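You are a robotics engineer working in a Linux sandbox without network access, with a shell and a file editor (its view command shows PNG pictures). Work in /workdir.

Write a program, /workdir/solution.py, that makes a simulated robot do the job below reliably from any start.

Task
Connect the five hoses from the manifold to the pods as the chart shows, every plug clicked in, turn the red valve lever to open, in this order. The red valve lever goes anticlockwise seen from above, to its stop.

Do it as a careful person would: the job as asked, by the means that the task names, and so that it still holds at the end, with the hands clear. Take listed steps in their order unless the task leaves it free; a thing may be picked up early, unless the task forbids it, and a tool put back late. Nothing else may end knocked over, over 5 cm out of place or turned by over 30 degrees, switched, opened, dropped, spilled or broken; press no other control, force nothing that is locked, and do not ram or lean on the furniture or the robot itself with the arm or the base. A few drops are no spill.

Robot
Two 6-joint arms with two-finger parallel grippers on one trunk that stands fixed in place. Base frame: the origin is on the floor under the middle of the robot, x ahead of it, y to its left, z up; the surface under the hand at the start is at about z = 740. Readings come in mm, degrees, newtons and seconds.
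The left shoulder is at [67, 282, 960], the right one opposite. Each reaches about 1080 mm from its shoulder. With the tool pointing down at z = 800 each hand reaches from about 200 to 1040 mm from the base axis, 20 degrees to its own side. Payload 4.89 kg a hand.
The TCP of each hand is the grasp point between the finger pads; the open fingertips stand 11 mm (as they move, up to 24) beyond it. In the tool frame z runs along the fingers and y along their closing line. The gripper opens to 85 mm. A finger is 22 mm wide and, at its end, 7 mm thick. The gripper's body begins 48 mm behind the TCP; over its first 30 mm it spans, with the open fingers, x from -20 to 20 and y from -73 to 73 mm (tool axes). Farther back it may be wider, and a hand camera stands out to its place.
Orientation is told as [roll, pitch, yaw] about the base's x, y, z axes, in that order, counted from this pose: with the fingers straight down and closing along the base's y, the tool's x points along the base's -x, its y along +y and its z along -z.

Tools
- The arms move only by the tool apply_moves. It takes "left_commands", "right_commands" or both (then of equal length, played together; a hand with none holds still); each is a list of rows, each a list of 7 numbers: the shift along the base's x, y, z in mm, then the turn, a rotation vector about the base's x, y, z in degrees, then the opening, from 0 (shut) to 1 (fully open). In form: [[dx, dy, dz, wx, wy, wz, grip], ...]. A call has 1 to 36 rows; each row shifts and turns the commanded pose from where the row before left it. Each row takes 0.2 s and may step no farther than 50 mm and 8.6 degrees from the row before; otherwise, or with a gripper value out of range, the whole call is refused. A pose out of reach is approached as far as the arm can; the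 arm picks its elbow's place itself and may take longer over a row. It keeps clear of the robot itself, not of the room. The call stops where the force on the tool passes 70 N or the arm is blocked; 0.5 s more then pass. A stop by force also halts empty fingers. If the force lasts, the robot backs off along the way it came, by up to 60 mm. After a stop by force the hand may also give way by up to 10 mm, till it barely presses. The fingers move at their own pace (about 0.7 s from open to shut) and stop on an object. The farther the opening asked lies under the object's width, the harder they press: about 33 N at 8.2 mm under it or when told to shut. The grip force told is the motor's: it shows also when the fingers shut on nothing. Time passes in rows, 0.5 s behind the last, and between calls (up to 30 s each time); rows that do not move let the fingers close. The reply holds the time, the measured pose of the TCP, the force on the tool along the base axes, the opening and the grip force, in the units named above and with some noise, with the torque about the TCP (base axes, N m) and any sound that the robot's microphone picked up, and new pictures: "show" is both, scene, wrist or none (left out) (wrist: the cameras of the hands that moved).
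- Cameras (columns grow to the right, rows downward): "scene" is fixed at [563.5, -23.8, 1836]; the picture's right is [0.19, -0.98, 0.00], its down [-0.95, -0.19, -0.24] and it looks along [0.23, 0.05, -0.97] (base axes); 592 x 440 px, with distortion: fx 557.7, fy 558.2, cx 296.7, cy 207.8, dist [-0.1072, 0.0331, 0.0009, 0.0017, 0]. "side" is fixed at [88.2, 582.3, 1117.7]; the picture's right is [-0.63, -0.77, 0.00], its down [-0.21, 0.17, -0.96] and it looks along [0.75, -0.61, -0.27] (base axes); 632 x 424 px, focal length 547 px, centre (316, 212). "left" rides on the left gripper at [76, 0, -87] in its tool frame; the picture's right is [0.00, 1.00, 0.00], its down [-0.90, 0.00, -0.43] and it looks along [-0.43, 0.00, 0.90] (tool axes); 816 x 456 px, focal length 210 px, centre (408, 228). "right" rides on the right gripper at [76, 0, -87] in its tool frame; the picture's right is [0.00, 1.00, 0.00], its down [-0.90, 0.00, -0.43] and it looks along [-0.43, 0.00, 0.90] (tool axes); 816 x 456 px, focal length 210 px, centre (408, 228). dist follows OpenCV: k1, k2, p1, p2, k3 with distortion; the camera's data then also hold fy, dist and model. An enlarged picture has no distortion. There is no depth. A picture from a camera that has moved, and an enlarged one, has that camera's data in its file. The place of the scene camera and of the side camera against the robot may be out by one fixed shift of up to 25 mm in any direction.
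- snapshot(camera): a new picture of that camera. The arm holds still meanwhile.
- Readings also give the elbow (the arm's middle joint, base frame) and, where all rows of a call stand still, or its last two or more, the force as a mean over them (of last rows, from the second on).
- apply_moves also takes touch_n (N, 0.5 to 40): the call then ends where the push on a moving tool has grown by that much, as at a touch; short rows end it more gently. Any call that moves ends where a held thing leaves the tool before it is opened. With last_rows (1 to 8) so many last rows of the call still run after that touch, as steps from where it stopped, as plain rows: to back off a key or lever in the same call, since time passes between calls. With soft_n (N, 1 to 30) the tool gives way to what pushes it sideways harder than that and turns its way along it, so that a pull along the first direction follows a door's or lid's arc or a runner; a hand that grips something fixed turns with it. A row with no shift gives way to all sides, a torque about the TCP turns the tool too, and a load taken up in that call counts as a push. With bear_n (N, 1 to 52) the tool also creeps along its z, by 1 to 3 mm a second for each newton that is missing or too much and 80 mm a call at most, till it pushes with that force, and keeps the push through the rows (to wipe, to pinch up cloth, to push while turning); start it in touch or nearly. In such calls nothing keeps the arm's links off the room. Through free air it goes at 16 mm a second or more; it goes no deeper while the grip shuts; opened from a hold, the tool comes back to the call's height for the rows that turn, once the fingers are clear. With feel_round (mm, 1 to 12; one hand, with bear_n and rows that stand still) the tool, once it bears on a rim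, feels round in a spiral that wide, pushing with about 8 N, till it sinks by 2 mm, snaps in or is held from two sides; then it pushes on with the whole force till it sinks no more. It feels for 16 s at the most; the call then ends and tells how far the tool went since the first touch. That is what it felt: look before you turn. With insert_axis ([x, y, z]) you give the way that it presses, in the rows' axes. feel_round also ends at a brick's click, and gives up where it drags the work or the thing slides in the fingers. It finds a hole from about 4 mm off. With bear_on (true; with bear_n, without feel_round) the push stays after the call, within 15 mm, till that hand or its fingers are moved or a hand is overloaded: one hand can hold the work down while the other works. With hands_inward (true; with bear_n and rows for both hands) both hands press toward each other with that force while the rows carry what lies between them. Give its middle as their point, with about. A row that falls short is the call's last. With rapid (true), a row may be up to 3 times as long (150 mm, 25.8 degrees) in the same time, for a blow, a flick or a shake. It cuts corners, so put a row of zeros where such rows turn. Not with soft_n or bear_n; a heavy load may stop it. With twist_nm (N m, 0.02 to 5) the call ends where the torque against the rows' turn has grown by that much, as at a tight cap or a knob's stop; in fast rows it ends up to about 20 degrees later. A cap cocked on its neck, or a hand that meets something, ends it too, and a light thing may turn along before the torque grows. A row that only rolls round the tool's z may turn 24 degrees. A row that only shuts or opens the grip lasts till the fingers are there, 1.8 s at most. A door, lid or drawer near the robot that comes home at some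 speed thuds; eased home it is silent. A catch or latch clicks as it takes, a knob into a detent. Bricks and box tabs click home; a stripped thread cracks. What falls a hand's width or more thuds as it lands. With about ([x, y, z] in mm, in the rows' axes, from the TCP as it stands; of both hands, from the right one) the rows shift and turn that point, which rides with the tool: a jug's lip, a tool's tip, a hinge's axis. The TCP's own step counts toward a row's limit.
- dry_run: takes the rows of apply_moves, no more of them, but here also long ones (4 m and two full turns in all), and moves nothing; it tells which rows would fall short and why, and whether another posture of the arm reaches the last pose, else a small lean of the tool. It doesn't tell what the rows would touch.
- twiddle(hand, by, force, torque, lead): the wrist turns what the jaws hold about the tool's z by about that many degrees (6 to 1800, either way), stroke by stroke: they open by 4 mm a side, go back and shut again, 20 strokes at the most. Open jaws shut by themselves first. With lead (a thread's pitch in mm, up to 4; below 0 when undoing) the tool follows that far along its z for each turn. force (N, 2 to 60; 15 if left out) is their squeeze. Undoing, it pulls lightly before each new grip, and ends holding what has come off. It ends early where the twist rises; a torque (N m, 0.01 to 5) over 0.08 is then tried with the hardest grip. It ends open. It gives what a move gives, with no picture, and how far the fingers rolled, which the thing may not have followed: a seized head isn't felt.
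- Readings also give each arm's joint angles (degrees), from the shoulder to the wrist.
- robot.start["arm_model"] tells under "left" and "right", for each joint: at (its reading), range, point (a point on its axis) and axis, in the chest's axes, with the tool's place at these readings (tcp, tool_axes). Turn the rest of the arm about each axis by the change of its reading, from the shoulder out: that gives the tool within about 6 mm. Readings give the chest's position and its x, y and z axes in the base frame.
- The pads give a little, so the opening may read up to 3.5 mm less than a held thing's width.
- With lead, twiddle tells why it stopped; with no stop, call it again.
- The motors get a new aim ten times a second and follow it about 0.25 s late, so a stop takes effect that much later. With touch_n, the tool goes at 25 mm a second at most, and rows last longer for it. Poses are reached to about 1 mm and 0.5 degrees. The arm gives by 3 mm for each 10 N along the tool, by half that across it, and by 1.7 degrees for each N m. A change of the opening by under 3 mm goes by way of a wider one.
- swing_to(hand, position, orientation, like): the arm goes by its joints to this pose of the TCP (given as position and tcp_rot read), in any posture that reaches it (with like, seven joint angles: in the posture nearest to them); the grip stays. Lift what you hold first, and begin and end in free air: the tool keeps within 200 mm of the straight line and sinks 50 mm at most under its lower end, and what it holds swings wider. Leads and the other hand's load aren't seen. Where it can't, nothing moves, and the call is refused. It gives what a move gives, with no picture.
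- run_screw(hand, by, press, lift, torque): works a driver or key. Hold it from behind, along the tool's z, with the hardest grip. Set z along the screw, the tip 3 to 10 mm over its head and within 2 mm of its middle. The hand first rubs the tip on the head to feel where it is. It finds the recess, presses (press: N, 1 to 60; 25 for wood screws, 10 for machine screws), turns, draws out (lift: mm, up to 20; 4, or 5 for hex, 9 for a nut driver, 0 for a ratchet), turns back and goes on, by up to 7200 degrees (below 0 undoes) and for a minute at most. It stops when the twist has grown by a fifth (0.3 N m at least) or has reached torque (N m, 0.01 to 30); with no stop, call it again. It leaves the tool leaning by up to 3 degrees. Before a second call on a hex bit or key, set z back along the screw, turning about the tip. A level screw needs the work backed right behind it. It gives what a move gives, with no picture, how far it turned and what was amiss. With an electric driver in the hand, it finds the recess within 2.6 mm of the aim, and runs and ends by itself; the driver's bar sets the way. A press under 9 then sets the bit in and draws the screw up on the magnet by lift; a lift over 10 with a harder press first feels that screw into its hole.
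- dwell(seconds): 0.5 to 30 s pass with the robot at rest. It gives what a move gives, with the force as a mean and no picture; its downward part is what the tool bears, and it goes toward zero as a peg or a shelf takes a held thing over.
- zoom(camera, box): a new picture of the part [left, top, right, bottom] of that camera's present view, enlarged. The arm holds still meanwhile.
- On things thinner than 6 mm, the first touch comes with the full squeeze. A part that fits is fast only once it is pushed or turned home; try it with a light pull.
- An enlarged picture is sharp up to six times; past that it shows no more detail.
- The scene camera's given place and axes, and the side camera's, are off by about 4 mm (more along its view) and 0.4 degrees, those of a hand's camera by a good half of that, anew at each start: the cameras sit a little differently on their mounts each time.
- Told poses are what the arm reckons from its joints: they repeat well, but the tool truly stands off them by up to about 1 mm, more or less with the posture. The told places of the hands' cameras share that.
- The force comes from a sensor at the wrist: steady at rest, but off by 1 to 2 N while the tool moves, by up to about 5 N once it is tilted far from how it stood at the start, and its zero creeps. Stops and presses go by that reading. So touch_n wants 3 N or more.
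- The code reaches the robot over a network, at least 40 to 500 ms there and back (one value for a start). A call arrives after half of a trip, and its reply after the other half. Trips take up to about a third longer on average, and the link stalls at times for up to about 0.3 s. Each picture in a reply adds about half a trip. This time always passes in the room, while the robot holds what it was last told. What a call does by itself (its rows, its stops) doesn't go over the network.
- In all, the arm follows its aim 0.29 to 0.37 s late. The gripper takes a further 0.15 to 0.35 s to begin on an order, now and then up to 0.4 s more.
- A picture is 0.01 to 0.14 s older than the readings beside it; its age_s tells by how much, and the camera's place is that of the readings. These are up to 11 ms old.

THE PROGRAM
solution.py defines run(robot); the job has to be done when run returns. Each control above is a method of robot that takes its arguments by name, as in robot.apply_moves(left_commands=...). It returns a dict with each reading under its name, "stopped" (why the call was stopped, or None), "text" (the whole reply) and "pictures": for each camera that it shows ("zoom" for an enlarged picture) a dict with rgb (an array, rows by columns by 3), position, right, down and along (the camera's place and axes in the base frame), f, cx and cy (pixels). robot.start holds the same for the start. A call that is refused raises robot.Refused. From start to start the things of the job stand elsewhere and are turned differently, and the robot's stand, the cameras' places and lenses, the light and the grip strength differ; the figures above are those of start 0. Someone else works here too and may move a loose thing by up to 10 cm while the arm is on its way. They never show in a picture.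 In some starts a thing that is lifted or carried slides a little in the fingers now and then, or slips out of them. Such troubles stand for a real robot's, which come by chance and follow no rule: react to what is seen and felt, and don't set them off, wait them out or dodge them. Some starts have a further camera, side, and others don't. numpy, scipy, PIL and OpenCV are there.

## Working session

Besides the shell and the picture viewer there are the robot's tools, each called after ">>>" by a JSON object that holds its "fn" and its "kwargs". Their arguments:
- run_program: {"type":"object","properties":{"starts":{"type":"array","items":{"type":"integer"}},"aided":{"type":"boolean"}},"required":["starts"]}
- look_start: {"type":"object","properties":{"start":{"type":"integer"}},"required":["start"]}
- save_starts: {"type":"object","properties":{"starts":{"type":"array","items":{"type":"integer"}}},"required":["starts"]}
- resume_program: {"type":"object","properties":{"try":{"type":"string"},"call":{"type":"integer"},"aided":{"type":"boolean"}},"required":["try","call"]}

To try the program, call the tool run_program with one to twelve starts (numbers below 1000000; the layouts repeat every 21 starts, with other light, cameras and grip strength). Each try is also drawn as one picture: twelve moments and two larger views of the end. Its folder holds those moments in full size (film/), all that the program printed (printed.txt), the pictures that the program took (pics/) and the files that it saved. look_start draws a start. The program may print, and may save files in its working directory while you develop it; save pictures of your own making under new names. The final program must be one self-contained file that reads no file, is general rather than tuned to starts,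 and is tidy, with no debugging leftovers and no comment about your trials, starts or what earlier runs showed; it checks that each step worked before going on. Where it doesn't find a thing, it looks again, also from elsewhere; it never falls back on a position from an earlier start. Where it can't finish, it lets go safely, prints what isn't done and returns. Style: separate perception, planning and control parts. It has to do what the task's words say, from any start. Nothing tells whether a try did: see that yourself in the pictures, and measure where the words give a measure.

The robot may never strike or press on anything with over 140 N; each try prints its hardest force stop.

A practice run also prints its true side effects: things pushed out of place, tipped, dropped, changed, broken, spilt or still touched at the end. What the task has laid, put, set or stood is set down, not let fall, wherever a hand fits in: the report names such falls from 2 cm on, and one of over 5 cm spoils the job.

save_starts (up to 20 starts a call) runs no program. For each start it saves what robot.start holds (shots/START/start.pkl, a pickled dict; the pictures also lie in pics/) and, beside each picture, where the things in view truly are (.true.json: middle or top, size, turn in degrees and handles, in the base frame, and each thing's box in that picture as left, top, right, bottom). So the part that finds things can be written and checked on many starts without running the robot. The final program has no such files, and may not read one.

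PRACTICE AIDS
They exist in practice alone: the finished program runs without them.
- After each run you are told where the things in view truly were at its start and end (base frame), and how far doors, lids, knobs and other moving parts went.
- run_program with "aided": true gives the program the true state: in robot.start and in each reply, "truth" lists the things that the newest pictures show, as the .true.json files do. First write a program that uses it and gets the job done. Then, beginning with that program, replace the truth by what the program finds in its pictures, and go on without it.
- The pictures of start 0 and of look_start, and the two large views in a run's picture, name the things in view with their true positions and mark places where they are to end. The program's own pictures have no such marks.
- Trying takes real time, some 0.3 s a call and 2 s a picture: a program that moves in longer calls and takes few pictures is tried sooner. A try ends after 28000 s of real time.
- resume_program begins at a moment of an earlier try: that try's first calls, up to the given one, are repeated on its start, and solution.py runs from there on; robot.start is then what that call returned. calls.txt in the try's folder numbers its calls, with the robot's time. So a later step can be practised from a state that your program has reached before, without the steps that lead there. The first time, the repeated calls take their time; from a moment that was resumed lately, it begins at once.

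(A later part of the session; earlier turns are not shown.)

```bash
cd /workdir && wc -l src/*.py && cat src/p1_geometry.py src/p2_vision.py
```

```text
   47 src/dbg.py
   99 src/p1_geometry.py
  194 src/p2_vision.py
  211 src/p3_parts.py
  231 src/p4_scene.py
  187 src/p5_arm.py
  260 src/p6_plan.py
  102 src/p7_control.py
  349 src/p8_job.py
 1680 total
import itertools
from dataclasses import dataclass, field

import cv2
import numpy as np
from scipy import ndimage
from scipy.optimize import least_squares, linear_sum_assignment
from scipy.spatial import cKDTree
from scipy.spatial.transform import Rotation

# ======================================================================================
# Geometry (mm and degrees, base frame unless said otherwise)
# ======================================================================================

X, Y, Z = np.eye(3)
HANDS = ("left", "right")
SIDE = {"left": 1, "right": -1}
OTHER = {"left": "right", "right": "left"}
TOOL_DOWN = np.diag([-1.0, 1.0, -1.0])
TABLE_Z = 740.0


class Trouble(Exception):
    """A step did not work."""


class NoWay(Trouble):
    """A pose cannot be reached; nothing has moved."""


def unit(v):
    v = np.asarray(v, float)
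    return v / np.maximum(np.linalg.norm(v, axis=-1, keepdims=True), 1e-9)


def length(v):
    return np.linalg.norm(v, axis=-1)


def flat(v):
    return np.asarray(v, float) * [1, 1, 0]


def turn(axis, angle):
    return Rotation.from_rotvec(unit(axis) * angle, degrees=True).as_matrix()


def turn_vector(matrix):
    return Rotation.from_matrix(matrix).as_rotvec(degrees=True)


def heading(azimuth):
    a = np.radians(azimuth)
    return np.stack([np.cos(a), np.sin(a), np.zeros_like(a)], -1)


def azimuth_of(v):
    return float(np.degrees(np.arctan2(v[1], v[0])))


def wrap(angle):
    return (angle + 180) % 360 - 180


def angle_between(a, b):
    return float(np.degrees(np.arccos(np.clip(unit(a) @ unit(b), -1, 1))))


def aligning(a, b):
    """The least rotation that takes direction a to direction b."""
    axis = np.cross(a, b)
    if length(axis) < 1e-6:
        axis = np.cross(a, X if abs(a[0]) < 0.9 else Y)
    return turn(axis, angle_between(a, b))


class Pose:
    """A place p and axes R (columns)."""

    def __init__(self, p=(0, 0, 0), R=None):
        self.p = np.array(p, float)
        self.R = np.eye(3) if R is None else np.array(R, float)

    def __matmul__(self, other):
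        return Pose(self(other.p), self.R @ other.R)

    def __call__(self, points):
        return np.asarray(points, float) @ self.R.T + self.p

    def inverse(self):
        return Pose(-self.R.T @ self.p, self.R.T)

    def shifted(self, shift):
        return Pose(self.p + shift, self.R)

    def nudged(self, step):
        """Moved by a shift and a rotation vector in its own axes."""
        return self @ Pose(step[:3], Rotation.from_rotvec(step[3:], degrees=True).as_matrix())


# ======================================================================================
# Perception: pictures, colours and outline fitting
# ======================================================================================

COLOURS = ("red", "yellow", "green", "blue", "white")
# name: middle hue, half width of the hue, least saturation
HUES = {"red": (1, 14, 0.45), "yellow": (44, 14, 0.55), "green": (130, 35, 0.33),
        "blue": (218, 24, 0.42), "brass": (40, 17, 0.52)}


def ramp(value, low, high):
    return np.clip((value - low) / (high - low), 0, 1)


def colour_map(rgb, name):
    """How well each pixel fits the named colour, from 0 to 1."""
    hue, sat, val = cv2.split(cv2.cvtColor(np.asarray(rgb, np.float32), cv2.COLOR_RGB2HSV))
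    if name == "white":
        return ramp(sat, 0.32, 0.22) * ramp(val, 105, 135)
    middle, half, least = HUES[name]
    return (ramp(np.abs(wrap(hue - middle)), half + 4, half - 2)
            * ramp(sat, least - 0.06, least + 0.06) * ramp(val, 16, 32))


class View:
    """An undistorted picture and the pose of its camera (right, down, along)."""

    def __init__(self, picture, correction=None):
        self.rgb = np.asarray(picture["rgb"], np.float32)
        u, _, vt = np.linalg.svd(np.stack([picture[k] for k in ("right", "down", "along")], 1))
        self.told = Pose(picture["position"], u @ vt)
        self.pose = self.told @ (correction or Pose())
        self.f = float(picture["f"])
        self.centre = np.array([picture["cx"], picture["cy"]], float) - 0.5
        self.size = np.array(self.rgb.shape[1::-1])
        self.smooth = cv2.GaussianBlur(self.rgb, (0, 0), 0.8)
        self._maps = {}

    def project(self, points):
        local = (np.asarray(points, float) - self.pose.p) @ self.pose.R
        return self.centre + self.f * local[..., :2] / np.maximum(local[..., 2:], 1.0)

    def ray(self, pixel):
        return unit(self.pose.R @ np.append((np.asarray(pixel) - self.centre) / self.f, 1.0))

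    def scale(self, point):
        """Pixels to the millimetre at that point."""
        return self.f / max((point - self.pose.p) @ self.pose.R[:, 2], 1.0)

    def shows(self, points, margin=0):
        pixels = self.project(points)
        return np.all((pixels >= margin) & (pixels <= self.size - 1 - margin), -1)

    def shows_past_fingers(self, points):
        return self.shows(points) & (self.project(points)[..., 1] < self.centre[1] + 0.1 * self.f)

    def colour(self, name):
        if name not in self._maps:
            self._maps[name] = colour_map(self.smooth, name)
        return self._maps[name]


def sample(image, pixels, border=cv2.BORDER_CONSTANT):
    """The image's values at any array of pixel places."""
    places = np.asarray(pixels, np.float32).reshape(-1, 2)
    count, width = len(places), 256
    places = np.pad(places, ((0, -count % width), (0, 0))).reshape(-1, width, 2)
    values = cv2.remap(image, places, None, cv2.INTER_LINEAR, borderMode=border)
    return values.reshape(-1, *image.shape[2:])[:count].reshape(np.shape(pixels)[:-1] + image.shape[2:])


class Plan:
    """A flat grid (rows along its x, columns along its y) onto which views are redrawn square-on."""

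    def __init__(self, pose, half_x, half_y, step):
        self.step, self.pose = step, pose @ Pose([-half_x, -half_y, 0])
        self.shape = int(2 * half_x / step) + 1, int(2 * half_y / step) + 1
        self.points = self.place(np.moveaxis(np.indices(self.shape), 0, -1))

    def place(self, cells):
        return self.pose(np.asarray(cells, float) @ np.eye(3)[:2] * self.step)

    def cell(self, points):
        return self.pose.inverse()(points)[..., :2] / self.step

    def draw(self, view, image):
        return sample(image, view.project(self.points))

    def mask(self, view, colour):
        return self.draw(view, view.colour(colour)) > 0.5

    def read(self, image, points):
        return sample(image.astype(np.float32), self.cell(points)[..., ::-1], cv2.BORDER_REPLICATE)

    def best(self, scores):
        return self.points[np.unravel_index(scores.argmax(), scores.shape)]

    def depth(self, mask):
        """How far each cell lies inside the mask, in mm."""
        return cv2.distanceTransform(mask.astype(np.uint8), cv2.DIST_L2, cv2.DIST_MASK_PRECISE) * self.step

    def grown(self, mask, by):
        return self.depth(~mask) <= by

    def opened(self, mask, radius):
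        return self.grown(self.depth(mask) > radius, radius)

    def closed(self, mask, radius):
        return self.depth(self.grown(mask, radius)) > radius

    def oblong(self, mask):
        """Middle, long direction, length and width of the least rectangle round a mask."""
        corners = self.place(cv2.boxPoints(cv2.minAreaRect(np.argwhere(mask).astype(np.float32))))
        short, long = sorted(np.diff(corners[:3], axis=0), key=length)
        return corners.mean(0), unit(long), length(long), length(short)


def blobs(mask, least=1):
    """The connected parts of a mask, the largest first."""
    labels, _ = ndimage.label(mask, np.ones((3, 3)))
    sizes = np.bincount(labels.ravel())[1:]
    return [labels == i + 1 for i in np.argsort(-sizes)[:40] if sizes[i] >= least]


def rim(radius, height, azimuths):
    """Points and tangents on a circle round the z axis."""
    return radius * heading(azimuths) + height * Z, heading(azimuths + 90)


def segment(a, b, count):
    """Points and tangents on a straight edge."""
    share = (np.arange(count)[:, None] + 0.5) / count
    return a + (b - a) * share, np.tile(unit(b - a), (count, 1))


def flanks(eye, low, high, count):
    """Both sides of the outline of a cone round z, between two (radius, height) pairs."""
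    half = np.degrees(np.arccos(min(low[0] / max(length(eye[:2]), 1e-6), 1)))
    outs = [heading(azimuth_of(eye) + sign * half) for sign in (-1, 1)]
    return [segment(low[0] * out + low[1] * Z, high[0] * out + high[1] * Z, count) for out in outs]


def edge_profiles(view, pose, outline, reach):
    """Where the picture has edges across each point of a model's outline.

    Returns the edges' offsets and strengths, and how the points follow a nudge of the pose (all in mm).
    """
    points, tangents = (np.concatenate(part) for part in zip(*outline(pose.inverse()(view.pose.p))))
    pixels = view.project(pose(points))
    along = unit(view.project(pose(points + 0.2 * tangents)) - pixels)
    across = along[:, ::-1] * [1, -1]
    scale = view.scale(pose.p)
    span = int(reach * scale) + 4
    steps = np.arange(-span, span + 1.0)
    spread = np.linspace(-1, 1, 5) * max(1.0, 0.4 * scale)
    strip = (pixels[:, None, None] + across[:, None, None] * steps[:, None, None]
             + along[:, None, None] * spread[:, None])
    profile = sample(view.smooth, strip, cv2.BORDER_REPLICATE).mean(2)
    slope = length(profile[:, 2:] - profile[:, :-2]) / 2
    before, here, after = slope[:, :-2], slope[:, 1:-1], slope[:, 2:]
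    peak = (here > before) & (here >= after)
    offsets = (steps[2:-2] + peak * 0.5 * (after - before) / np.maximum(2 * here - before - after, 1e-6)) / scale
    strengths = peak * here ** 2 / (here ** 2 + 5.0 ** 2) * view.shows(pose(points), 3)[:, None]
    follows = np.stack([np.sum((view.project(pose.nudged(0.05 * e)(points)) - pixels) * across, 1)
                        for e in np.eye(6)], 1) / (0.05 * scale)
    return offsets, strengths, follows


def fit_outline(views, pose, outline, doubt, widths=(1.2, 0.7, 0.4, 0.2, 0.12)):
    """Moves a model until its outline lies on the pictures' edges.

    doubt tells how far each of the pose's six figures may be out. Returns the pose and the share
    of the outline that found an edge.
    """
    start, stiffness = pose, np.diag(1 / np.square(np.asarray(doubt, float)))
    for width in widths:
        found = [(*edge_profiles(view, pose, outline, 3 * width), max(width, 0.7 / view.scale(pose.p)))
                 for view in views]
        gone = start.inverse() @ pose
        gone, step = np.append(gone.p, turn_vector(gone.R)), np.zeros(6)
        for _ in range(8):
            matrix, vector, support = stiffness.copy(), -stiffness @ gone, []
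            for offsets, strengths, follows, sigma in found:
                weights = strengths * np.exp(-0.5 * ((offsets - (follows @ step)[:, None]) / sigma) ** 2)
                total = weights.sum(1) + 1e-9
                trust = total / (total + 0.25) / (3 * sigma) ** 2
                matrix += follows.T @ (follows * trust[:, None])
                vector += follows.T @ (trust * (weights * offsets).sum(1) / total)
                support.append(weights.max(1))
            step = np.linalg.solve(matrix, vector)
        pose = pose.nudged(step)
    return pose, float(np.concatenate(support).mean())
```

```bash
cd /workdir && cat src/p3_parts.py
```

```text
# ======================================================================================
# Perception: plugs and sockets
# ======================================================================================
# A plug's frame has its origin at the tip of the pin and z towards the hose. A socket's place is
# the middle of the top of its black collar.

PIN_LENGTH, NUT_TOP, SLEEVE_TOP = 14.5, 22.0, 43.3
SLEEVE_MIDDLE = 32.0
SLEEVE_RADIUS, HOSE_RADIUS = 7.03, 3.0
COLLAR_RADIUS, MOUTH_RADIUS, COLLAR_HEIGHT = 8.75, 5.7, 46.0
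LEAST_FIT, SURE_FIT = 0.4, 0.5     # shares of an outline that find an edge


def held_plug_outline(eye):
    """The edges of a plug that finger pads on its sleeve leave in plain view."""
    front = azimuth_of(eye) + np.linspace(-65, 65, 9)
    boot = (4.92, 44.3), (3.37, 49.4)
    parts = flanks(eye, (3.92, 3), (3.92, 9), 5) + flanks(eye, *boot, 4)
    parts += [rim(2.7, -0.2, front[2:-2]), rim(SLEEVE_RADIUS, NUT_TOP, front),
              rim(SLEEVE_RADIUS, SLEEVE_TOP, front), rim(*boot[0], front), rim(*boot[1], front)]
    corners = 8.45 * heading(np.arange(7) * 60.0)
    facing = [(eye - corners[i]) @ (corners[i] + corners[i + 1]) > 0 for i in range(6)]
    for i in range(6):
        if facing[i]:
            parts += [segment(corners[i] + z * Z, corners[i + 1] + z * Z, 5) for z in (PIN_LENGTH, NUT_TOP)]
        if facing[i] or facing[i - 1]:
            parts.append(segment(corners[i] + (PIN_LENGTH + 0.5) * Z, corners[i] + (NUT_TOP - 1.5) * Z, 5))
    return parts


def plug_outline(eye):
    return held_plug_outline(eye) + flanks(eye, (SLEEVE_RADIUS, NUT_TOP + 2), (SLEEVE_RADIUS, SLEEVE_TOP - 1), 8)


def collar_outline(eye):
    near = azimuth_of(eye)
    return [rim(COLLAR_RADIUS, 0, near + np.arange(0, 360, 10.0)),
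            rim(MOUTH_RADIUS, 0.15, near + np.arange(0, 360, 15.0)),
            rim(4.4, -1.35, near + np.arange(90, 271, 15.0))]


def plug_likeness(views, colour, nuts, axes):
    """For many guesses (middle of the nut, axis): how much the pictures look like such a plug."""
    total = np.ones(len(nuts))
    for view in views:
        side = unit(np.cross(axes, view.pose.p - nuts))
        frame = np.stack([np.cross(side, axes), side, axes], 1)

        def read(image, points):
            return sample(image, view.project(nuts[:, None] + np.array(points, float) @ frame))

        on_sleeve = [(f, s, z) for z in (7, 14, 22) for f, s in ((4.5, -5.3), (7, 0), (4.5, 5.3))]
        pairs = [((0, 4.5 * s, z), (0, 10.5 * s, z)) for z in (4, 12, 21) for s in (-1, 1)]
        pairs += [((0, 0, 37), (0, 6.5 * s, 37)) for s in (-1, 1)]
        inside, outside = (read(view.smooth, points) for points in zip(*pairs))
        nut = read(view.colour("brass"), [(5.5, -5.5, 0), (8, 0, -2.3), (8, 0, 2.3), (5.5, 5.5, 0)]).mean(1)
        pin = 1 - read(view.colour("brass"), [(4, 0, -14), (8, 0, -6)]).mean(1)
        sleeve = read(view.colour(colour), on_sleeve).mean(1)
        hose = read(view.colour(colour), [(0, 0, 33), (0, 0, 41)]).mean(1)
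        contrast = ramp(length(inside - outside), 5, 45).mean(1)
        total *= nut * sleeve * (0.3 + 0.7 * pin) * (0.5 + 0.5 * hose) * (0.2 + 0.8 * contrast)
    return total ** (1 / len(views)) * (0.5 + 0.5 * axes[:, 2] ** 2)


def directions_round(axis, spread, step=13.0):
    """Directions about a step apart within a cone."""
    count = int(41253 / step ** 2)
    index = np.arange(count)
    height = 1 - 2 * index / count
    every = heading(index * 137.508) * np.sqrt(1 - height ** 2)[:, None] + height[:, None] * Z
    return every[height >= np.cos(np.radians(spread))] @ aligning(Z, axis).T


def search_plugs(views, colour, places, axes, wander=np.eye(3), most=2):
    """The plugs of a colour that the views show near any of the places: a list of (pose, likeness)."""
    for view in views:
        size = max(1, int(5 * view.scale(places.mean(0))))
        places = places[sample(cv2.blur(view.colour("brass"), (size, size)), view.project(places)) > 0.55]
        if not len(places):
            return []
    rng = np.random.default_rng(0)
    places = rng.permutation(places)[:120000 // len(axes)]
    axes, nuts = np.tile(axes, (len(places), 1)), np.repeat(places, len(axes), 0)
    nuts = nuts + 2 * axes
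    scores, found = plug_likeness(views, colour, nuts, axes), []
    for _ in range(most + 2):
        best = scores.argmax()
        if scores[best] < 0.1:
            break
        nut, axis = nuts[best], axes[best]
        for spread in (2.0, 1.5, 1.0, 0.7):
            tried = nut + rng.normal(0, spread, (300, 3)) @ wander, unit(axis + rng.normal(0, spread / 20, (300, 3)))
            likeness = plug_likeness(views, colour, *tried)
            top = np.argsort(-likeness)[:20]
            nut, axis = tried[0][top].mean(0), unit(tried[1][top].mean(0))
        scores[(length(nuts - nuts[best]) < 9) | (length(nuts - nut - 8 * axis) < 13)] = 0
        pose = Pose(nut - axis * (PIN_LENGTH + NUT_TOP) / 2, aligning(Z, axis))
        found.append((pose, float(likeness[top].mean())))
    kept = []
    for pose, likeness in sorted(found, key=lambda item: -item[1]):
        apart = [max(length(view.project(pose(25 * Z)) - view.project(other(25 * Z))) / view.scale(pose.p)
                     for view in views) for other, _ in kept]
        if likeness > 0.3 and min(apart, default=np.inf) > 14:
            kept.append((pose, likeness))
    return kept[:most]


def find_plugs(views, colour, middle, reach=140, spread=50):
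    """Plugs of a colour within reach of a place, from two or more views."""
    steps = np.arange(-reach, reach + 1, 3.0)
    places = middle + np.stack(np.meshgrid(steps, steps, steps), -1).reshape(-1, 3)
    return search_plugs(views, colour, places[places[:, 2] > TABLE_Z], directions_round(Z, spread))


def fit_plug(view, starts, outline):
    """The best fit of a plug's outline from any of the starts, whichever way its nut is turned."""
    doubt = (4, 4, 4, 10, 10, 15)
    fits = [fit_outline([view], start @ Pose(R=turn(Z, roll)), outline, doubt, (1.2, 0.7, 0.35))
            for start in starts for roll in range(0, 60, 15)]
    fits = [fit_outline([view], pose, outline, doubt, (0.25, 0.15, 0.12))
            for pose, _ in sorted(fits, key=lambda fit: -fit[1])[:3]]
    return max(fits, key=lambda fit: fit[1])


def swung(plug, axis, angle, height):
    """The plug turned about a point of its own axis."""
    R = turn(axis, angle) @ plug.R
    return Pose(plug(height * Z) - height * R[:, 2], R)


def measure_plug(view, colour, guess, reach):
    """A hanging plug's exact pose from one close view, or None."""
    axes = aligning(Z, unit(guess(25 * Z) - view.pose.p))
    steps = np.arange(-reach, reach + 0.1, 1.5)
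    places = guess(16 * Z) + np.stack(np.meshgrid(steps, steps, [0]), -1).reshape(-1, 3) @ axes.T
    leans = np.array([turn(axes[:, 2], a) @ guess.R[:, 2] for a in (-12, -6, 0, 6, 12)])
    rough = search_plugs([view], colour, places, leans, (axes * [1, 1, 0]).T, 1)
    rough = rough[0][0] if rough else guess
    sideways = unit(np.cross(axes[:, 2], rough.R[:, 2]))
    axis = unit(guess.R[:, 2] - sideways * (guess.R[:, 2] @ sideways))
    start = Pose(rough(18 * Z) - 18 * axis, aligning(Z, axis))
    for depths in ((0,), (-24, -12, 0, 12, 24)):
        starts = [swung(start, sideways, lean, 18).shifted(depth * axes[:, 2])
                  for lean in (0, -12, 12, -24, 24) for depth in depths]
        plug, support = fit_plug(view, starts, plug_outline)
        debug("measure_plug", support=support, pose=plug, guess=guess)
        if support > SURE_FIT:
            break
    return plug if support > LEAST_FIT else None


def measure_held_plug(view, tool, hold):
    """A held plug's exact pose in the tool frame, from a guess at it; or None."""
    for shifts in ([(0, 0, 0)], itertools.product((-8, -4, 0, 4, 8), (-7, -3.5, 0, 3.5), (-12, 0, 12))):
        starts = [tool @ swung(hold, Y, lean, SLEEVE_MIDDLE).shifted(x * X + s * hold.R[:, 2]) for x, s, lean in shifts]
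        plug, support = fit_plug(view, starts, held_plug_outline)
        debug("measure_held", support=support, hold=tool.inverse() @ plug)
        if support > SURE_FIT:
            break
    return tool.inverse() @ plug if support > LEAST_FIT else None


def collar_likeness(view, plan):
    """For each cell of the plan: how much a dark ring of the collar's size seems to lie round it."""
    image = cv2.GaussianBlur(plan.draw(view, view.rgb), (0, 0), 0.25 / plan.step)
    slopes = [s / plan.step for s in np.gradient(image, axis=(0, 1))]
    brightest, seen = image.max(-1), view.shows(plan.points)
    dark = (ramp(brightest, 190, 100) * ramp(brightest - image.min(-1), 45, 20) * seen).astype(np.float32)
    ring, outer, inner = np.zeros((3, *dark.shape))
    ways = heading(np.arange(0, 360, 15.0))[:, :2]
    for way in ways:
        def at(field_, radius):
            return ndimage.shift(field_, np.round(-way * radius / plan.step), order=0)

        edge = length(slopes[0] * way[0] + slopes[1] * way[1])
        skew = length(slopes[0] * way[1] - slopes[1] * way[0])
        edge = edge ** 2 / (edge ** 2 + 6 * skew ** 2 + 100)
        ring += at(dark, (COLLAR_RADIUS + MOUTH_RADIUS) / 2) / len(ways)
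        outer += at(edge, COLLAR_RADIUS) / len(ways)
        inner += at(edge, MOUTH_RADIUS - 0.5) / len(ways)
    return ring ** 3 * (0.7 * outer + 0.3 * inner)


def sight_collar(view, guess, reach, depth_doubt=0.01):
    """Where one view shows the collar that should be near the guess, or None."""
    if not view.shows(guess, 10 * view.scale(guess)):
        return None
    plan = Plan(Pose(guess), reach + 10, reach + 10, 0.4)
    likeness = collar_likeness(view, plan) * (length(plan.points - guess) <= reach)
    if likeness.max() < 0.25:
        return None
    start = Pose(plan.points[np.unravel_index(likeness.argmax(), likeness.shape)])
    pose, support = fit_outline([view], start, collar_outline, (2, 2, depth_doubt, 0.01, 0.01, 0.01), (0.4, 0.25, 0.15))
    return pose.p if support > 0.25 else None


def adjust_bundle(sightings, sockets, firmness):
    """Fits a hand camera's mounting error and the sockets' places to sightings (view, index, pixel)."""
    def misses(x):
        correction, places = Pose().nudged(x[:6]), sockets + x[6:].reshape(-1, 3)
        out = []
        for view, index, pixel in sightings:
            local = (view.told @ correction).inverse()(places[index])
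            out.append((local[:2] - (pixel - view.centre) / view.f * local[2]) / 0.3)
        return np.concatenate([*out, x[:3] / 3.0, x[3:6] / 0.3, x[6:] * firmness])

    fit = least_squares(misses, np.zeros(6 + sockets.size), loss="soft_l1")
    spread = 0.3 * float(np.median(np.abs(fit.fun[:2 * len(sightings)])))
    return Pose().nudged(fit.x[:6]), sockets + fit.x[6:].reshape(-1, 3), spread
```

```bash
cd /workdir && cat src/p4_scene.py
```

```text
# ======================================================================================
# Perception: the manifold, the pods, the chart, the lever and the loose hoses
# ======================================================================================

POD_TO_SOCKET, POD_HEIGHT, LEVER_HEIGHT = 41.0, 40.0, 48.0
MANIFOLD_HALF_WIDTH, MANIFOLD_HEIGHT = 17.0, 30.0
CHART_LEAN, CHART_HEIGHT, CHART_MARGIN = 29.0, 300.0, 25.0


def facing_robot(middle, along):
    """A level frame with y along the given line, to the left, and x away from the robot."""
    left = unit(flat(along)) * np.sign(np.cross(middle, along)[2])
    return Pose(middle, np.stack([np.cross(left, Z), left, Z], 1))


def find_manifold(view):
    """The frame of the long blue block, or None."""
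    plan = Plan(Pose([800, 0, TABLE_Z + MANIFOLD_HEIGHT]), 350, 600, 2.0)
    bars = [plan.oblong(blob) for blob in blobs(plan.closed(plan.opened(plan.mask(view, "blue"), 8), 16), 800)]
    bars = [bar for bar in bars if 220 < bar[2] < 300 and 25 < bar[3] < 90]
    if not bars:
        return None
    middle, along, _, width = min(bars, key=lambda bar: bar[0][0])
    return facing_robot(middle, along) @ Pose([width / 2 - MANIFOLD_HALF_WIDTH, 0, -MANIFOLD_HEIGHT])


def highest_peaks(plan, scores, count, apart):
    scores, peaks = scores.copy(), []
    for _ in range(count):
        peaks.append((plan.best(scores), scores.max()))
        scores[length(plan.points - peaks[-1][0]) < apart] = -1
    return peaks


def pod_likeness(view, plan):
    """For each cell of the plan: how much the dark, rounded square of a pod's lid seems to lie round it."""
    grey = np.log(plan.draw(view, view.rgb).mean(-1) + 20)
    out = length(np.maximum(np.abs(np.moveaxis(np.indices((49, 49)), 0, -1) - 24.0) * plan.step - 13, 0))
    scores = []
    for radius in np.arange(4.5, 7.6, 0.5):
        seal, beside = ramp(np.abs(out - radius), 1.7, 0.7), ramp(np.abs(np.abs(out - radius) - 2.9), 1.1, 0.1)
        scores.append(cv2.filter2D(grey, -1, (beside / beside.sum() - seal / seal.sum()).astype(np.float32)))
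    return np.max(scores, 0) * (plan.depth(view.shows(plan.points, 2)) > 30)


def find_sockets(view, manifold):
    """The five ports, the five pods' sockets and the pods' middles, each from left to right; or None."""
    tops = Plan(manifold @ Pose([-170, 0, POD_HEIGHT]), 120, 240, 1.0)
    pods = highest_peaks(tops, pod_likeness(view, tops), 5, 45)
    plan = Plan(manifold @ Pose([-110, 0, COLLAR_HEIGHT]), 150, 220, 0.6)
    likeness, local = collar_likeness(view, plan), manifold.inverse()(plan.points)
    ports = highest_peaks(plan, likeness * (np.abs(local[..., 0]) < 12) * (np.abs(local[..., 1]) < 125), 5, 35)
    inlets = [highest_peaks(plan, likeness * (length(flat(plan.points - pod - manifold.R[:, 0] * POD_TO_SOCKET)) < 10),
                            1, 0)[0] for pod, _ in pods]
    debug("find_sockets", pods=[s for _, s in pods], ports=[s for _, s in ports], inlets=[s for _, s in inlets])
    if min(score for _, score in pods) < 0.2 or min(score for _, score in ports + inlets) < 0.12:
        return None
    return [np.array(sorted((place for place, _ in group), key=lambda place: -place @ manifold.R[:, 1]))
            for group in (ports, inlets, pods)]


def glyph(mask):
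    """The largest mark in a mask, brought to a standard size."""
    marks = blobs(mask)
    if not marks:
        return np.zeros(256)
    box = marks[0][ndimage.find_objects(marks[0].astype(int))[0]]
    small = cv2.GaussianBlur(cv2.resize(box.astype(np.float32), (16, 16), interpolation=cv2.INTER_AREA), (0, 0), 0.7)
    return unit(small.ravel() - small.mean())


def read_labels(view, manifold, ports, pods):
    """The numerals on the manifold's front and the letters on the pods, as glyphs."""
    def marks(pose, half, sign):
        grey = sign * Plan(pose, half, 14, 0.5).draw(view, view.rgb)[..., 0]
        return glyph(grey > np.percentile(grey, [4, 96]).mean())

    drop = [-MANIFOLD_HALF_WIDTH, 0, MANIFOLD_HEIGHT / 2 - COLLAR_HEIGHT]
    front, top = manifold.R @ turn(Y, -90) @ turn(Z, 180), manifold.R @ turn(Z, 180)
    return ([marks(Pose(port + manifold.R @ drop, front), 12, 1) for port in ports],
            [marks(Pose(pod, top), 14, -1) for pod in pods])


def match_labels(on_chart, on_things):
    """For each label of the chart, the thing that bears it; a near tie goes to the same order."""
    likeness = np.array(on_chart) @ np.array(on_things).T
    debug("match_labels", diagonal=np.diag(likeness), rest=(likeness - np.eye(5)).max())
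    return linear_sum_assignment(-likeness - 0.3 * np.eye(len(likeness)))[1]


def chart_plan(foot, width):
    sheet = foot @ Pose(R=turn(Y, CHART_LEAN - 90)) @ Pose([CHART_HEIGHT / 2, 0, 0], turn(Z, 180))
    return Plan(sheet, CHART_HEIGHT / 2 - 8, width / 2 - 8, 1.0)


def chart_bars(plan, view):
    """The blue bar that stands for the manifold on the chart."""
    return blobs(plan.opened(plan.closed(plan.mask(view, "blue"), 12), 14), 8000)


def find_chart(view, manifold):
    """The level frame at the middle of the chart's foot and the chart's width, or None."""
    plan = Plan(manifold @ Pose([140, 0, 0]), 155, 480, 1.5)
    grey = plan.draw(view, view.smooth).min(-1)
    sheets = blobs(plan.opened(plan.closed(plan.opened(grey > 0.65 * np.percentile(grey, 95), 5), 12), 12), 8000)
    if not sheets:
        return None
    columns = np.flatnonzero(sheets[0].any(0))
    edge = plan.place(np.c_[sheets[0].argmax(0)[columns], columns])
    lines = [np.abs(np.cross(unit(b - a), edge - a)[:, 2]) < 3 for a, b in zip(edge[::8], edge[80::8])]
    edge = edge[max(lines, key=np.sum)] if lines else edge[:1]
    if length(edge[-1] - edge[0]) < 200:
        return None
    foot = facing_robot(edge.mean(0), np.linalg.svd(edge - edge.mean(0), full_matrices=False)[2][0])
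    plan = chart_plan(foot, 700)
    bars = chart_bars(plan, view)
    if not bars:
        return None
    middle, _, width, _ = plan.oblong(bars[0])
    return foot @ Pose(foot.inverse()(middle) * Y), width + 2 * CHART_MARGIN


def read_chart(view, foot, width):
    """The chart's lines as {colour: (numeral, letter)} with the glyphs of both rows, or None."""
    plan = chart_plan(foot, width)
    blue, bars = plan.mask(view, "blue"), chart_bars(plan, view)
    if not bars:
        return None
    rows, columns = np.indices(plan.shape)
    below = (rows > rows[bars[0]].mean()) & ~plan.grown(bars[0], 3)
    ends, lowest = {}, []
    for colour in COLOURS[:4]:
        line = plan.opened(plan.mask(view, colour) & below, 1.5)
        if line.sum() < 200:
            return None
        lowest.append(rows[line].max())
        ends[colour] = [columns[line & near].mean() for near in (rows < rows[line].min() + 8, rows > lowest[-1] - 8)]
    grey = plan.draw(view, view.smooth).max(-1)
    band = np.abs(rows - np.median(lowest) - 25) < 21
    ink = plan.opened(band & (grey < np.percentile(grey[band], [2, 40]).mean()), 1.0)
    labels = [sorted(blobs(mask, 60)[:5], key=lambda blob: columns[blob].mean())
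              for mask in (~blue & (plan.depth(bars[0]) > 2), ink)]
    if min(map(len, labels)) < 5:
        return None
    lines = {colour: tuple(int(np.argmin([abs(columns[blob].mean() - end) for blob in row]))
                           for row, end in zip(labels, both)) for colour, both in ends.items()}
    unused = [set(range(5)) - set(taken) for taken in zip(*lines.values())]
    if max(map(len, unused)) > 1:
        return None
    lines["white"] = tuple(rest.pop() for rest in unused)
    return lines, *([glyph(blob) for blob in row] for row in labels)


def find_lever(view, manifold):
    """The middle and the direction of the lever's red grip, or None."""
    plan = Plan(manifold @ Pose([0, 0, LEVER_HEIGHT]), 110, 290, 0.7)
    grips = [plan.oblong(blob) for blob in blobs(plan.opened(plan.closed(plan.mask(view, "red"), 1), 8), 1200)]
    grips = [grip for grip in grips if 42 < grip[2] < 75 and grip[3] < 32]
    return grips[0][:2] if grips else None


@dataclass
class LyingHose:
    """A loose hose as seen from above."""
    points: np.ndarray      # along the middle of the tube
    tangents: np.ndarray
    bend: np.ndarray        # the middle of the bend
    ends: np.ndarray        # halfway between the plugs
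    plan: Plan
    free: np.ndarray        # for each cell of the plan, the distance to anything but the bare table
    free_of_others: np.ndarray


def hidden_by(plan, view, boxes):
    hidden = np.zeros(plan.shape, np.uint8)
    eye, level = view.pose.p, plan.pose.p[2]
    for box in boxes:
        rays = box.corners() - eye
        cells = plan.cell(eye + rays * (level - eye[2]) / np.minimum(rays[:, 2:], -20))
        cv2.fillConvexPoly(hidden, cv2.convexHull(np.round(cells[:, ::-1]).astype(np.int32)), 1)
    return hidden > 0


def hose_masks(plan, view):
    masks = {colour: plan.mask(view, colour) for colour in COLOURS + ("brass",)}
    grey = plan.draw(view, view.smooth).min(-1)
    masks["white"] &= cv2.morphologyEx(grey, cv2.MORPH_TOPHAT, np.ones((int(34 / plan.step),) * 2, np.uint8)) > 55
    return masks


def find_hose(view, colour, middle, solids):
    """The hose of that colour where it lies on the table, or None."""
    plan = Plan(Pose([*middle[:2], TABLE_Z + HOSE_RADIUS + 1]), 300, 360, 0.75)
    masks = hose_masks(plan, view)
    seen = view.shows_past_fingers(plan.points) & ~hidden_by(plan, view, solids)
    pieces = [piece for piece in blobs(plan.closed(masks[colour], 1) & seen, 150) if plan.oblong(piece)[2] > 26]
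    if not pieces:
        return None
    own = np.any(pieces, 0)
    own &= blobs(plan.grown(own, 18))[0]
    depth = cv2.GaussianBlur(plan.depth(own), (0, 0), 1.0)
    plugs = [plan.points[blob].mean(0) for blob in blobs(depth > 5.6, 25)[:2]]
    ridge = own & (depth > 1.6) & (depth > cv2.dilate(depth, np.ones((3, 3))) - 0.25) & ~plan.grown(depth > 4.8, 9)
    points = plan.points[ridge]
    points = points[np.unique(np.round(points / 2), axis=0, return_index=True)[1]]
    if len(points) < 60 or not plugs:
        return None
    tube = plan.points[own]
    kept, tangents = [], []
    for point, near in zip(points, cKDTree(tube).query_ball_point(points, 9)):
        spread, axes = np.linalg.eigh(np.cov(tube[near].T))
        if spread[2] > 3 * spread[1]:
            kept.append(point + axes[:, 1] * ((tube[near].mean(0) - point) @ axes[:, 1]))
            tangents.append(axes[:, 2])
    if len(kept) < 30:
        return None
    ends = np.mean(plugs, 0)
    far = length(tube - ends)
    bend = tube[far > far.max() - 7].mean(0)
    anything = np.any(list(masks.values()), 0) | plan.grown(masks["brass"] & ~masks["yellow"], 3)
    others = plan.opened(anything & ~plan.grown(own, 1.5), 1.0)
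    return LyingHose(np.array(kept), np.array(tangents), bend, ends, plan, plan.depth(~(others | own)), plan.depth(~others))


def still_lies(view, colour, hose, place):
    """Whether the view shows the hose where it was seen before, near that place."""
    plan = Plan(Pose([*place[:2], TABLE_Z + HOSE_RADIUS]), 90, 90, 0.75)
    points = hose.points[view.shows_past_fingers(hose.points) & (length(hose.points - place) < 80)]
    return len(points) > 3 and plan.read(plan.grown(hose_masks(plan, view)[colour], 1.0), points).mean() > 0.7
```

```bash
cd /workdir && cat src/p5_arm.py src/p7_control.py
```

```text
# ======================================================================================
# Planning: the arms, what is in their way, and routes
# ======================================================================================

FULL_OPENING = 85.0
FINGERTIP, PAD_HALF_WIDTH = 24.0, 11.0


class Arm:
    """One arm's kinematics, and its shape as a set of spheres."""

    def __init__(self, hand, model, chest):
        points, axes = np.array(model["point"]), np.array(model["axis"])
        self.side = SIDE[hand]
        self.base = points[0] + chest
        self.upper = length(np.cross(points[3] - points[1], axes[1]))
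        self.fore = length(np.cross(points[4] - points[3], axes[1]))
        self.offset = abs((points[5] - points[0]) @ axes[1])
        self.link = abs((points[6] - points[5]) @ axes[5])
        self.tool = abs((model["tcp"] - points[5]) @ axes[6])
        self.limits = np.delete(np.array(model["range"]), 2, 0)
        self.limits[2, 0], self.limits[4] = 12, (10, 170)

    def posture(self, pose):
        """The joint angles and the places of the joints for a pose of the tool, or None."""
        wrist = pose(-self.tool * Z)
        reach = wrist - self.base
        if length(reach[:2]) < 2 * self.offset:
            return None
        swing = azimuth_of(reach) + self.side * np.degrees(np.arcsin(self.offset / length(reach[:2])))
        out, across = heading(swing), heading(swing + 90)
        pointing = pose.R[:, 2]
        pitch = np.arctan2(-pointing @ out, -pointing[2])
        link = out * np.cos(pitch) - Z * np.sin(pitch)
        far, high = (reach - self.link * link) @ out, reach[2] - self.link * link[2]
        cosine = (far ** 2 + high ** 2 - self.upper ** 2 - self.fore ** 2) / (2 * self.upper * self.fore)
        if abs(cosine) > 1:
            return None
        bend = np.arccos(cosine)
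        lift = np.arctan2(far, high) - np.arctan2(self.fore * np.sin(bend), self.upper + self.fore * cosine)
        roll = -self.side * np.arctan2(np.cross(-link, pose.R[:, 0]) @ pointing, -link @ pose.R[:, 0])
        angles = np.append(-self.side * swing, np.degrees(
            [lift, bend, lift + bend - pitch, np.arccos(np.clip(-self.side * pointing @ across, -1, 1)), roll]))
        if np.any(angles < self.limits[:, 0] + 4) or np.any(angles > self.limits[:, 1] - 4):
            return None
        inward = -self.side * self.offset * across
        elbow = self.base + self.upper * (out * np.sin(lift) + Z * np.cos(lift))
        knee = wrist - self.link * link
        return angles, np.array([self.base + inward, elbow + inward, elbow, knee - inward, knee, wrist])

    def strain(self, pose):
        """Near 0 for an easy pose, 1 and more near the arm's limits, infinite beyond them."""
        posture = self.posture(pose)
        if posture is None:
            return np.inf
        room = np.minimum(posture[0] - self.limits[:, 0], self.limits[:, 1] - posture[0])
        return float(np.sum(np.exp(-(room - 4) / 12)))

    def spheres(self, pose, opening):
        """Rows of x, y, z and radius; None where the pose is out of reach."""
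        posture = self.posture(pose)
        if posture is None:
            return None
        joints, hand = posture[1], hand_spheres(opening)
        links = np.concatenate([segment(a, b, n)[0] for a, b, n in zip(joints, joints[1:], (5, 1, 6, 1, 1))])
        return np.vstack([np.c_[pose(hand[:, :3]), hand[:, 3]], np.c_[joints, np.full(len(joints), 68)],
                          np.c_[links, np.full(len(links), 56)]])


def hand_spheres(opening):
    """The gripper and its camera in the tool frame: rows of x, y, z and radius."""
    half = opening / 2
    finger = [(x, half + 4, z, 5.5) for x in (-6, 6) for z in (18, 9, 0, -9)]
    finger += [(0, half + 13, -20, 13), (0, half / 2 + 30, -36, 18), (0, half / 4 + 44, -58, 18), (0, 18, -64, 21)]
    body = [(0, 0, z, 40) for z in (-110, -140, -170, -200)] + [(82, 0, -99, 22), (55, 0, -115, 12)]
    return np.array(finger + [(x, -y, z, r) for x, y, z, r in finger] + body, float)


def gap(a, b):
    """The least distance between two sets of spheres."""
    return float(np.min(length(a[:, None, :3] - b[:, :3]) - a[:, None, 3] - b[:, 3]))


@dataclass
class Box:
    pose: Pose
    low: tuple
    high: tuple

    def distance(self, points):
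        local = self.pose.inverse()(points)
        beyond = np.maximum(np.array(self.low) - local, local - np.array(self.high))
        return length(np.maximum(beyond, 0)) + np.minimum(beyond.max(-1), 0)

    def corners(self):
        return self.pose(list(itertools.product(*zip(self.low, self.high))))


@dataclass
class Room:
    """The arms and what they have to keep off: solid things, connected hoses and a hanging one."""
    arms: dict
    solids: list = field(default_factory=list)
    arches: list = field(default_factory=list)
    hanging: list = field(default_factory=list)

    def clearance(self, poses, openings, moving=None):
        """The least gap between the arms, and between the moving arms and anything solid."""
        shapes = {hand: self.arms[hand].spheres(pose, openings[hand]) for hand, pose in poses.items()}
        moving = moving or list(poses)
        if any(shapes[hand] is None for hand in moving):
            return -np.inf
        known = [shape for shape in shapes.values() if shape is not None]
        gaps = [gap(*known) - 8] if len(known) == 2 else []
        for shape in (shapes[hand] for hand in moving):
            gaps.append(np.min(shape[:, 2] - shape[:, 3]) - TABLE_Z)
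            gaps += [np.min(box.distance(shape[:, :3]) - shape[:, 3]) for box in self.solids]
        return float(min(gaps))

    def hose_clearance(self, hand, pose, opening):
        shape = self.arms[hand].spheres(pose, opening)
        if shape is None or not self.arches + self.hanging:
            return np.inf
        return gap(shape, np.vstack(self.arches + self.hanging))


def leaning(azimuth, lean):
    """Tool axes with the wrist leaning towards the azimuth and the camera on the underside."""
    return turn(Z, azimuth - 180) @ turn(Y, -lean) @ TOOL_DOWN


def tilt_and_yaw(R):
    tilt = aligning(-Z, R[:, 2])
    return np.append(turn_vector(tilt), azimuth_of(-(tilt.T @ R)[:, 0]))


def between(a, b, share):
    """A tool pose part of the way from a to b; a long roll never passes the wrist's blind side."""
    first, last = tilt_and_yaw(a.R), tilt_and_yaw(b.R)
    if abs(wrap(last[3] - first[3])) < 45:
        last[3] = first[3] + wrap(last[3] - first[3])
    now = first + (last - first) * share
    tilt = Rotation.from_rotvec(now[:3], degrees=True).as_matrix()
    return Pose(a.p + (b.p - a.p) * share, tilt @ turn(Z, now[3]) @ TOOL_DOWN)


def extent(a, b):
    """How far the tool goes and turns from a to b."""
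    steps = [between(a, b, share).R for share in np.linspace(0, 1, 5)]
    return length(b.p - a.p), 4 * max(length(turn_vector(r @ q.T)) for q, r in zip(steps, steps[1:]))


def way_is_free(room, stops, openings, moving, margin):
    for here, there in zip(stops, stops[1:]):
        far, turned = np.max([extent(here[hand], there[hand]) for hand in moving], 0)
        for share in np.linspace(0, 1, int(max(far / 25, turned / 8)) + 2)[1:]:
            poses = {hand: between(here[hand], there[hand], share) for hand in HANDS}
            if room.clearance(poses, openings, moving) < margin[0]:
                return False
            if any(room.hose_clearance(hand, poses[hand], openings[hand]) < margin[1] for hand in moving):
                return False
    return True


def plan_route(room, now, goals, openings):
    """Stops (a pose for each hand) that lead to the goals without touching anything."""
    end, moving = {**now, **goals}, list(goals)
    if room.clearance(end, openings, moving) < -5:
        raise NoWay("a pose is out of reach or blocked")
    margin = (min(12, max(room.clearance(now, openings, moving), -20) - 2, room.clearance(end, openings, moving) - 2),
              min(20, *(room.hose_clearance(h, at[h], openings[h]) - 3 for h in moving for at in (now, end))))

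    def via(poses, height, back):
        return {hand: Pose([pose.p[0] - back, pose.p[1] + back * SIDE[hand], max(pose.p[2], height)], pose.R)
                if hand in goals else pose for hand, pose in poses.items()}

    top = max(poses[hand].p[2] for hand in moving for poses in (now, end))
    routes = [[end]]
    for height, back in itertools.product((top, TABLE_Z + 280, TABLE_Z + 380), (0, 70, 140)):
        first, last = via(now, height, back), via(end, height, back)
        routes += [[first, end], [last, end], [first, last, end]]
    for stops in routes:
        if way_is_free(room, [now] + stops, openings, moving, margin):
            return [{hand: stop[hand] for hand in moving} for stop in stops]
    raise NoWay("no free way to a pose")


# ======================================================================================
# Control: moves, grips and pictures
# ======================================================================================


class Rig:
    """The robot's controls, with its latest readings."""

    def __init__(self, robot):
        start = robot.start
        self.robot, self.reading = robot, start
        self.room = Room({h: Arm(h, start["arm_model"][h], np.array(start["chest position"])) for h in HANDS})
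        self.grip = dict.fromkeys(HANDS, FULL_OPENING)
        self.lens = {hand: View(start["pictures"][hand]) for hand in HANDS}
        self.mount = {hand: self.pose(hand).inverse() @ self.lens[hand].told for hand in HANDS}
        self.correction = {hand: Pose() for hand in HANDS}

    def pose(self, hand):
        R = Rotation.from_euler("xyz", self.reading[hand + "_tcp_rot"], degrees=True).as_matrix()
        return Pose(self.reading[hand + "_position"], R @ TOOL_DOWN)

    def poses(self):
        return {hand: self.pose(hand) for hand in HANDS}

    def width(self, hand):
        return float(self.reading[hand + "_width"])

    def openings(self):
        return {hand: max(self.width(hand), self.grip[hand]) for hand in HANDS}

    def force(self, hand):
        return np.array(self.reading[hand + "_contact_force"], float)

    def camera(self, hand):
        """The camera's pose in the tool frame."""
        return self.mount[hand] @ self.correction[hand]

    def _take(self, reply):
        self.reading = reply
        return reply["stopped"]

    def play(self, steps, **options):
        """Plays rows of six figures for each hand; returns why the call was stopped, or None."""
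        rows = {hand + "_commands": [[*map(float, step), self.grip[hand] / FULL_OPENING] for step in own]
                for hand, own in steps.items()}
        return self._take(self.robot.apply_moves(**rows, **options))

    def wait(self, seconds):
        self._take(self.robot.dwell(seconds=seconds))

    def open_to(self, hand, opening):
        self.grip[hand] = opening
        self.play({hand: np.zeros((2, 6))})

    def shift(self, hand, shift, rows, rest=0, **options):
        """A straight move at an even pace."""
        steps = [np.append(np.asarray(shift, float) / rows, np.zeros(3))] * rows + [np.zeros(6)] * rest
        return self.play({hand: steps}, **options)

    def glide(self, goals, pace=1.0, **options):
        """A straight move that starts and ends gently, so that what hangs does not swing."""
        starts = self.poses()
        far, turned = np.max([extent(starts[hand], goal) for hand, goal in goals.items()], 0)
        needed = int(max(far / 45, turned / 8) * np.pi / 2) + 1
        if needed > 35:
            halfway = {hand: between(starts[hand], goal, 0.5) for hand, goal in goals.items()}
            return self.glide(halfway, pace, **options) or self.glide(goals, pace, **options)
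        count = min(35, int(max(needed, np.sqrt(max(far, 3 * turned)) / 2) / pace) + 1)
        shares = (1 - np.cos(np.linspace(0, np.pi, count + 1))) / 2
        steps = {}
        for hand, goal in goals.items():
            way = [between(starts[hand], goal, share) for share in shares]
            steps[hand] = [np.append(b.p - a.p, turn_vector(b.R @ a.R.T)) for a, b in zip(way, way[1:])] + [np.zeros(6)]
        return self.play(steps, **options)

    def travel(self, goals, pace=1.0):
        """Goes to the goals by a free route."""
        for stop in plan_route(self.room, self.poses(), goals, self.openings()):
            stopped = self.glide(stop, pace)
            if stopped or any(length(self.pose(hand).p - pose.p) > 8 for hand, pose in stop.items()):
                raise Trouble(f"a move fell short ({stopped})")

    def travel_to_any(self, choices):
        """Goes to the first of the goals that can be reached, and tells which it was."""
        for index, goals in enumerate(choices):
            try:
                self.travel(goals)
                return index
            except NoWay:
                continue
        raise NoWay("none of the poses can be reached")

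    def look(self, hand, point, zoom):
        """An enlarged picture from the hand's camera, as nearly centred on the point as it can be."""
        lens = self.lens[hand]
        local = (self.pose(hand) @ self.camera(hand)).inverse()(point)
        size = np.round(lens.size / zoom)
        corner = np.round(np.clip(lens.centre + lens.f * local[:2] / max(local[2], 1) - size / 2, 0, lens.size - size))
        reply = self.robot.zoom(camera=hand, box=[int(v) for v in (*corner, *(corner + size))])
        return View(reply["pictures"]["zoom"], self.correction[hand])
```

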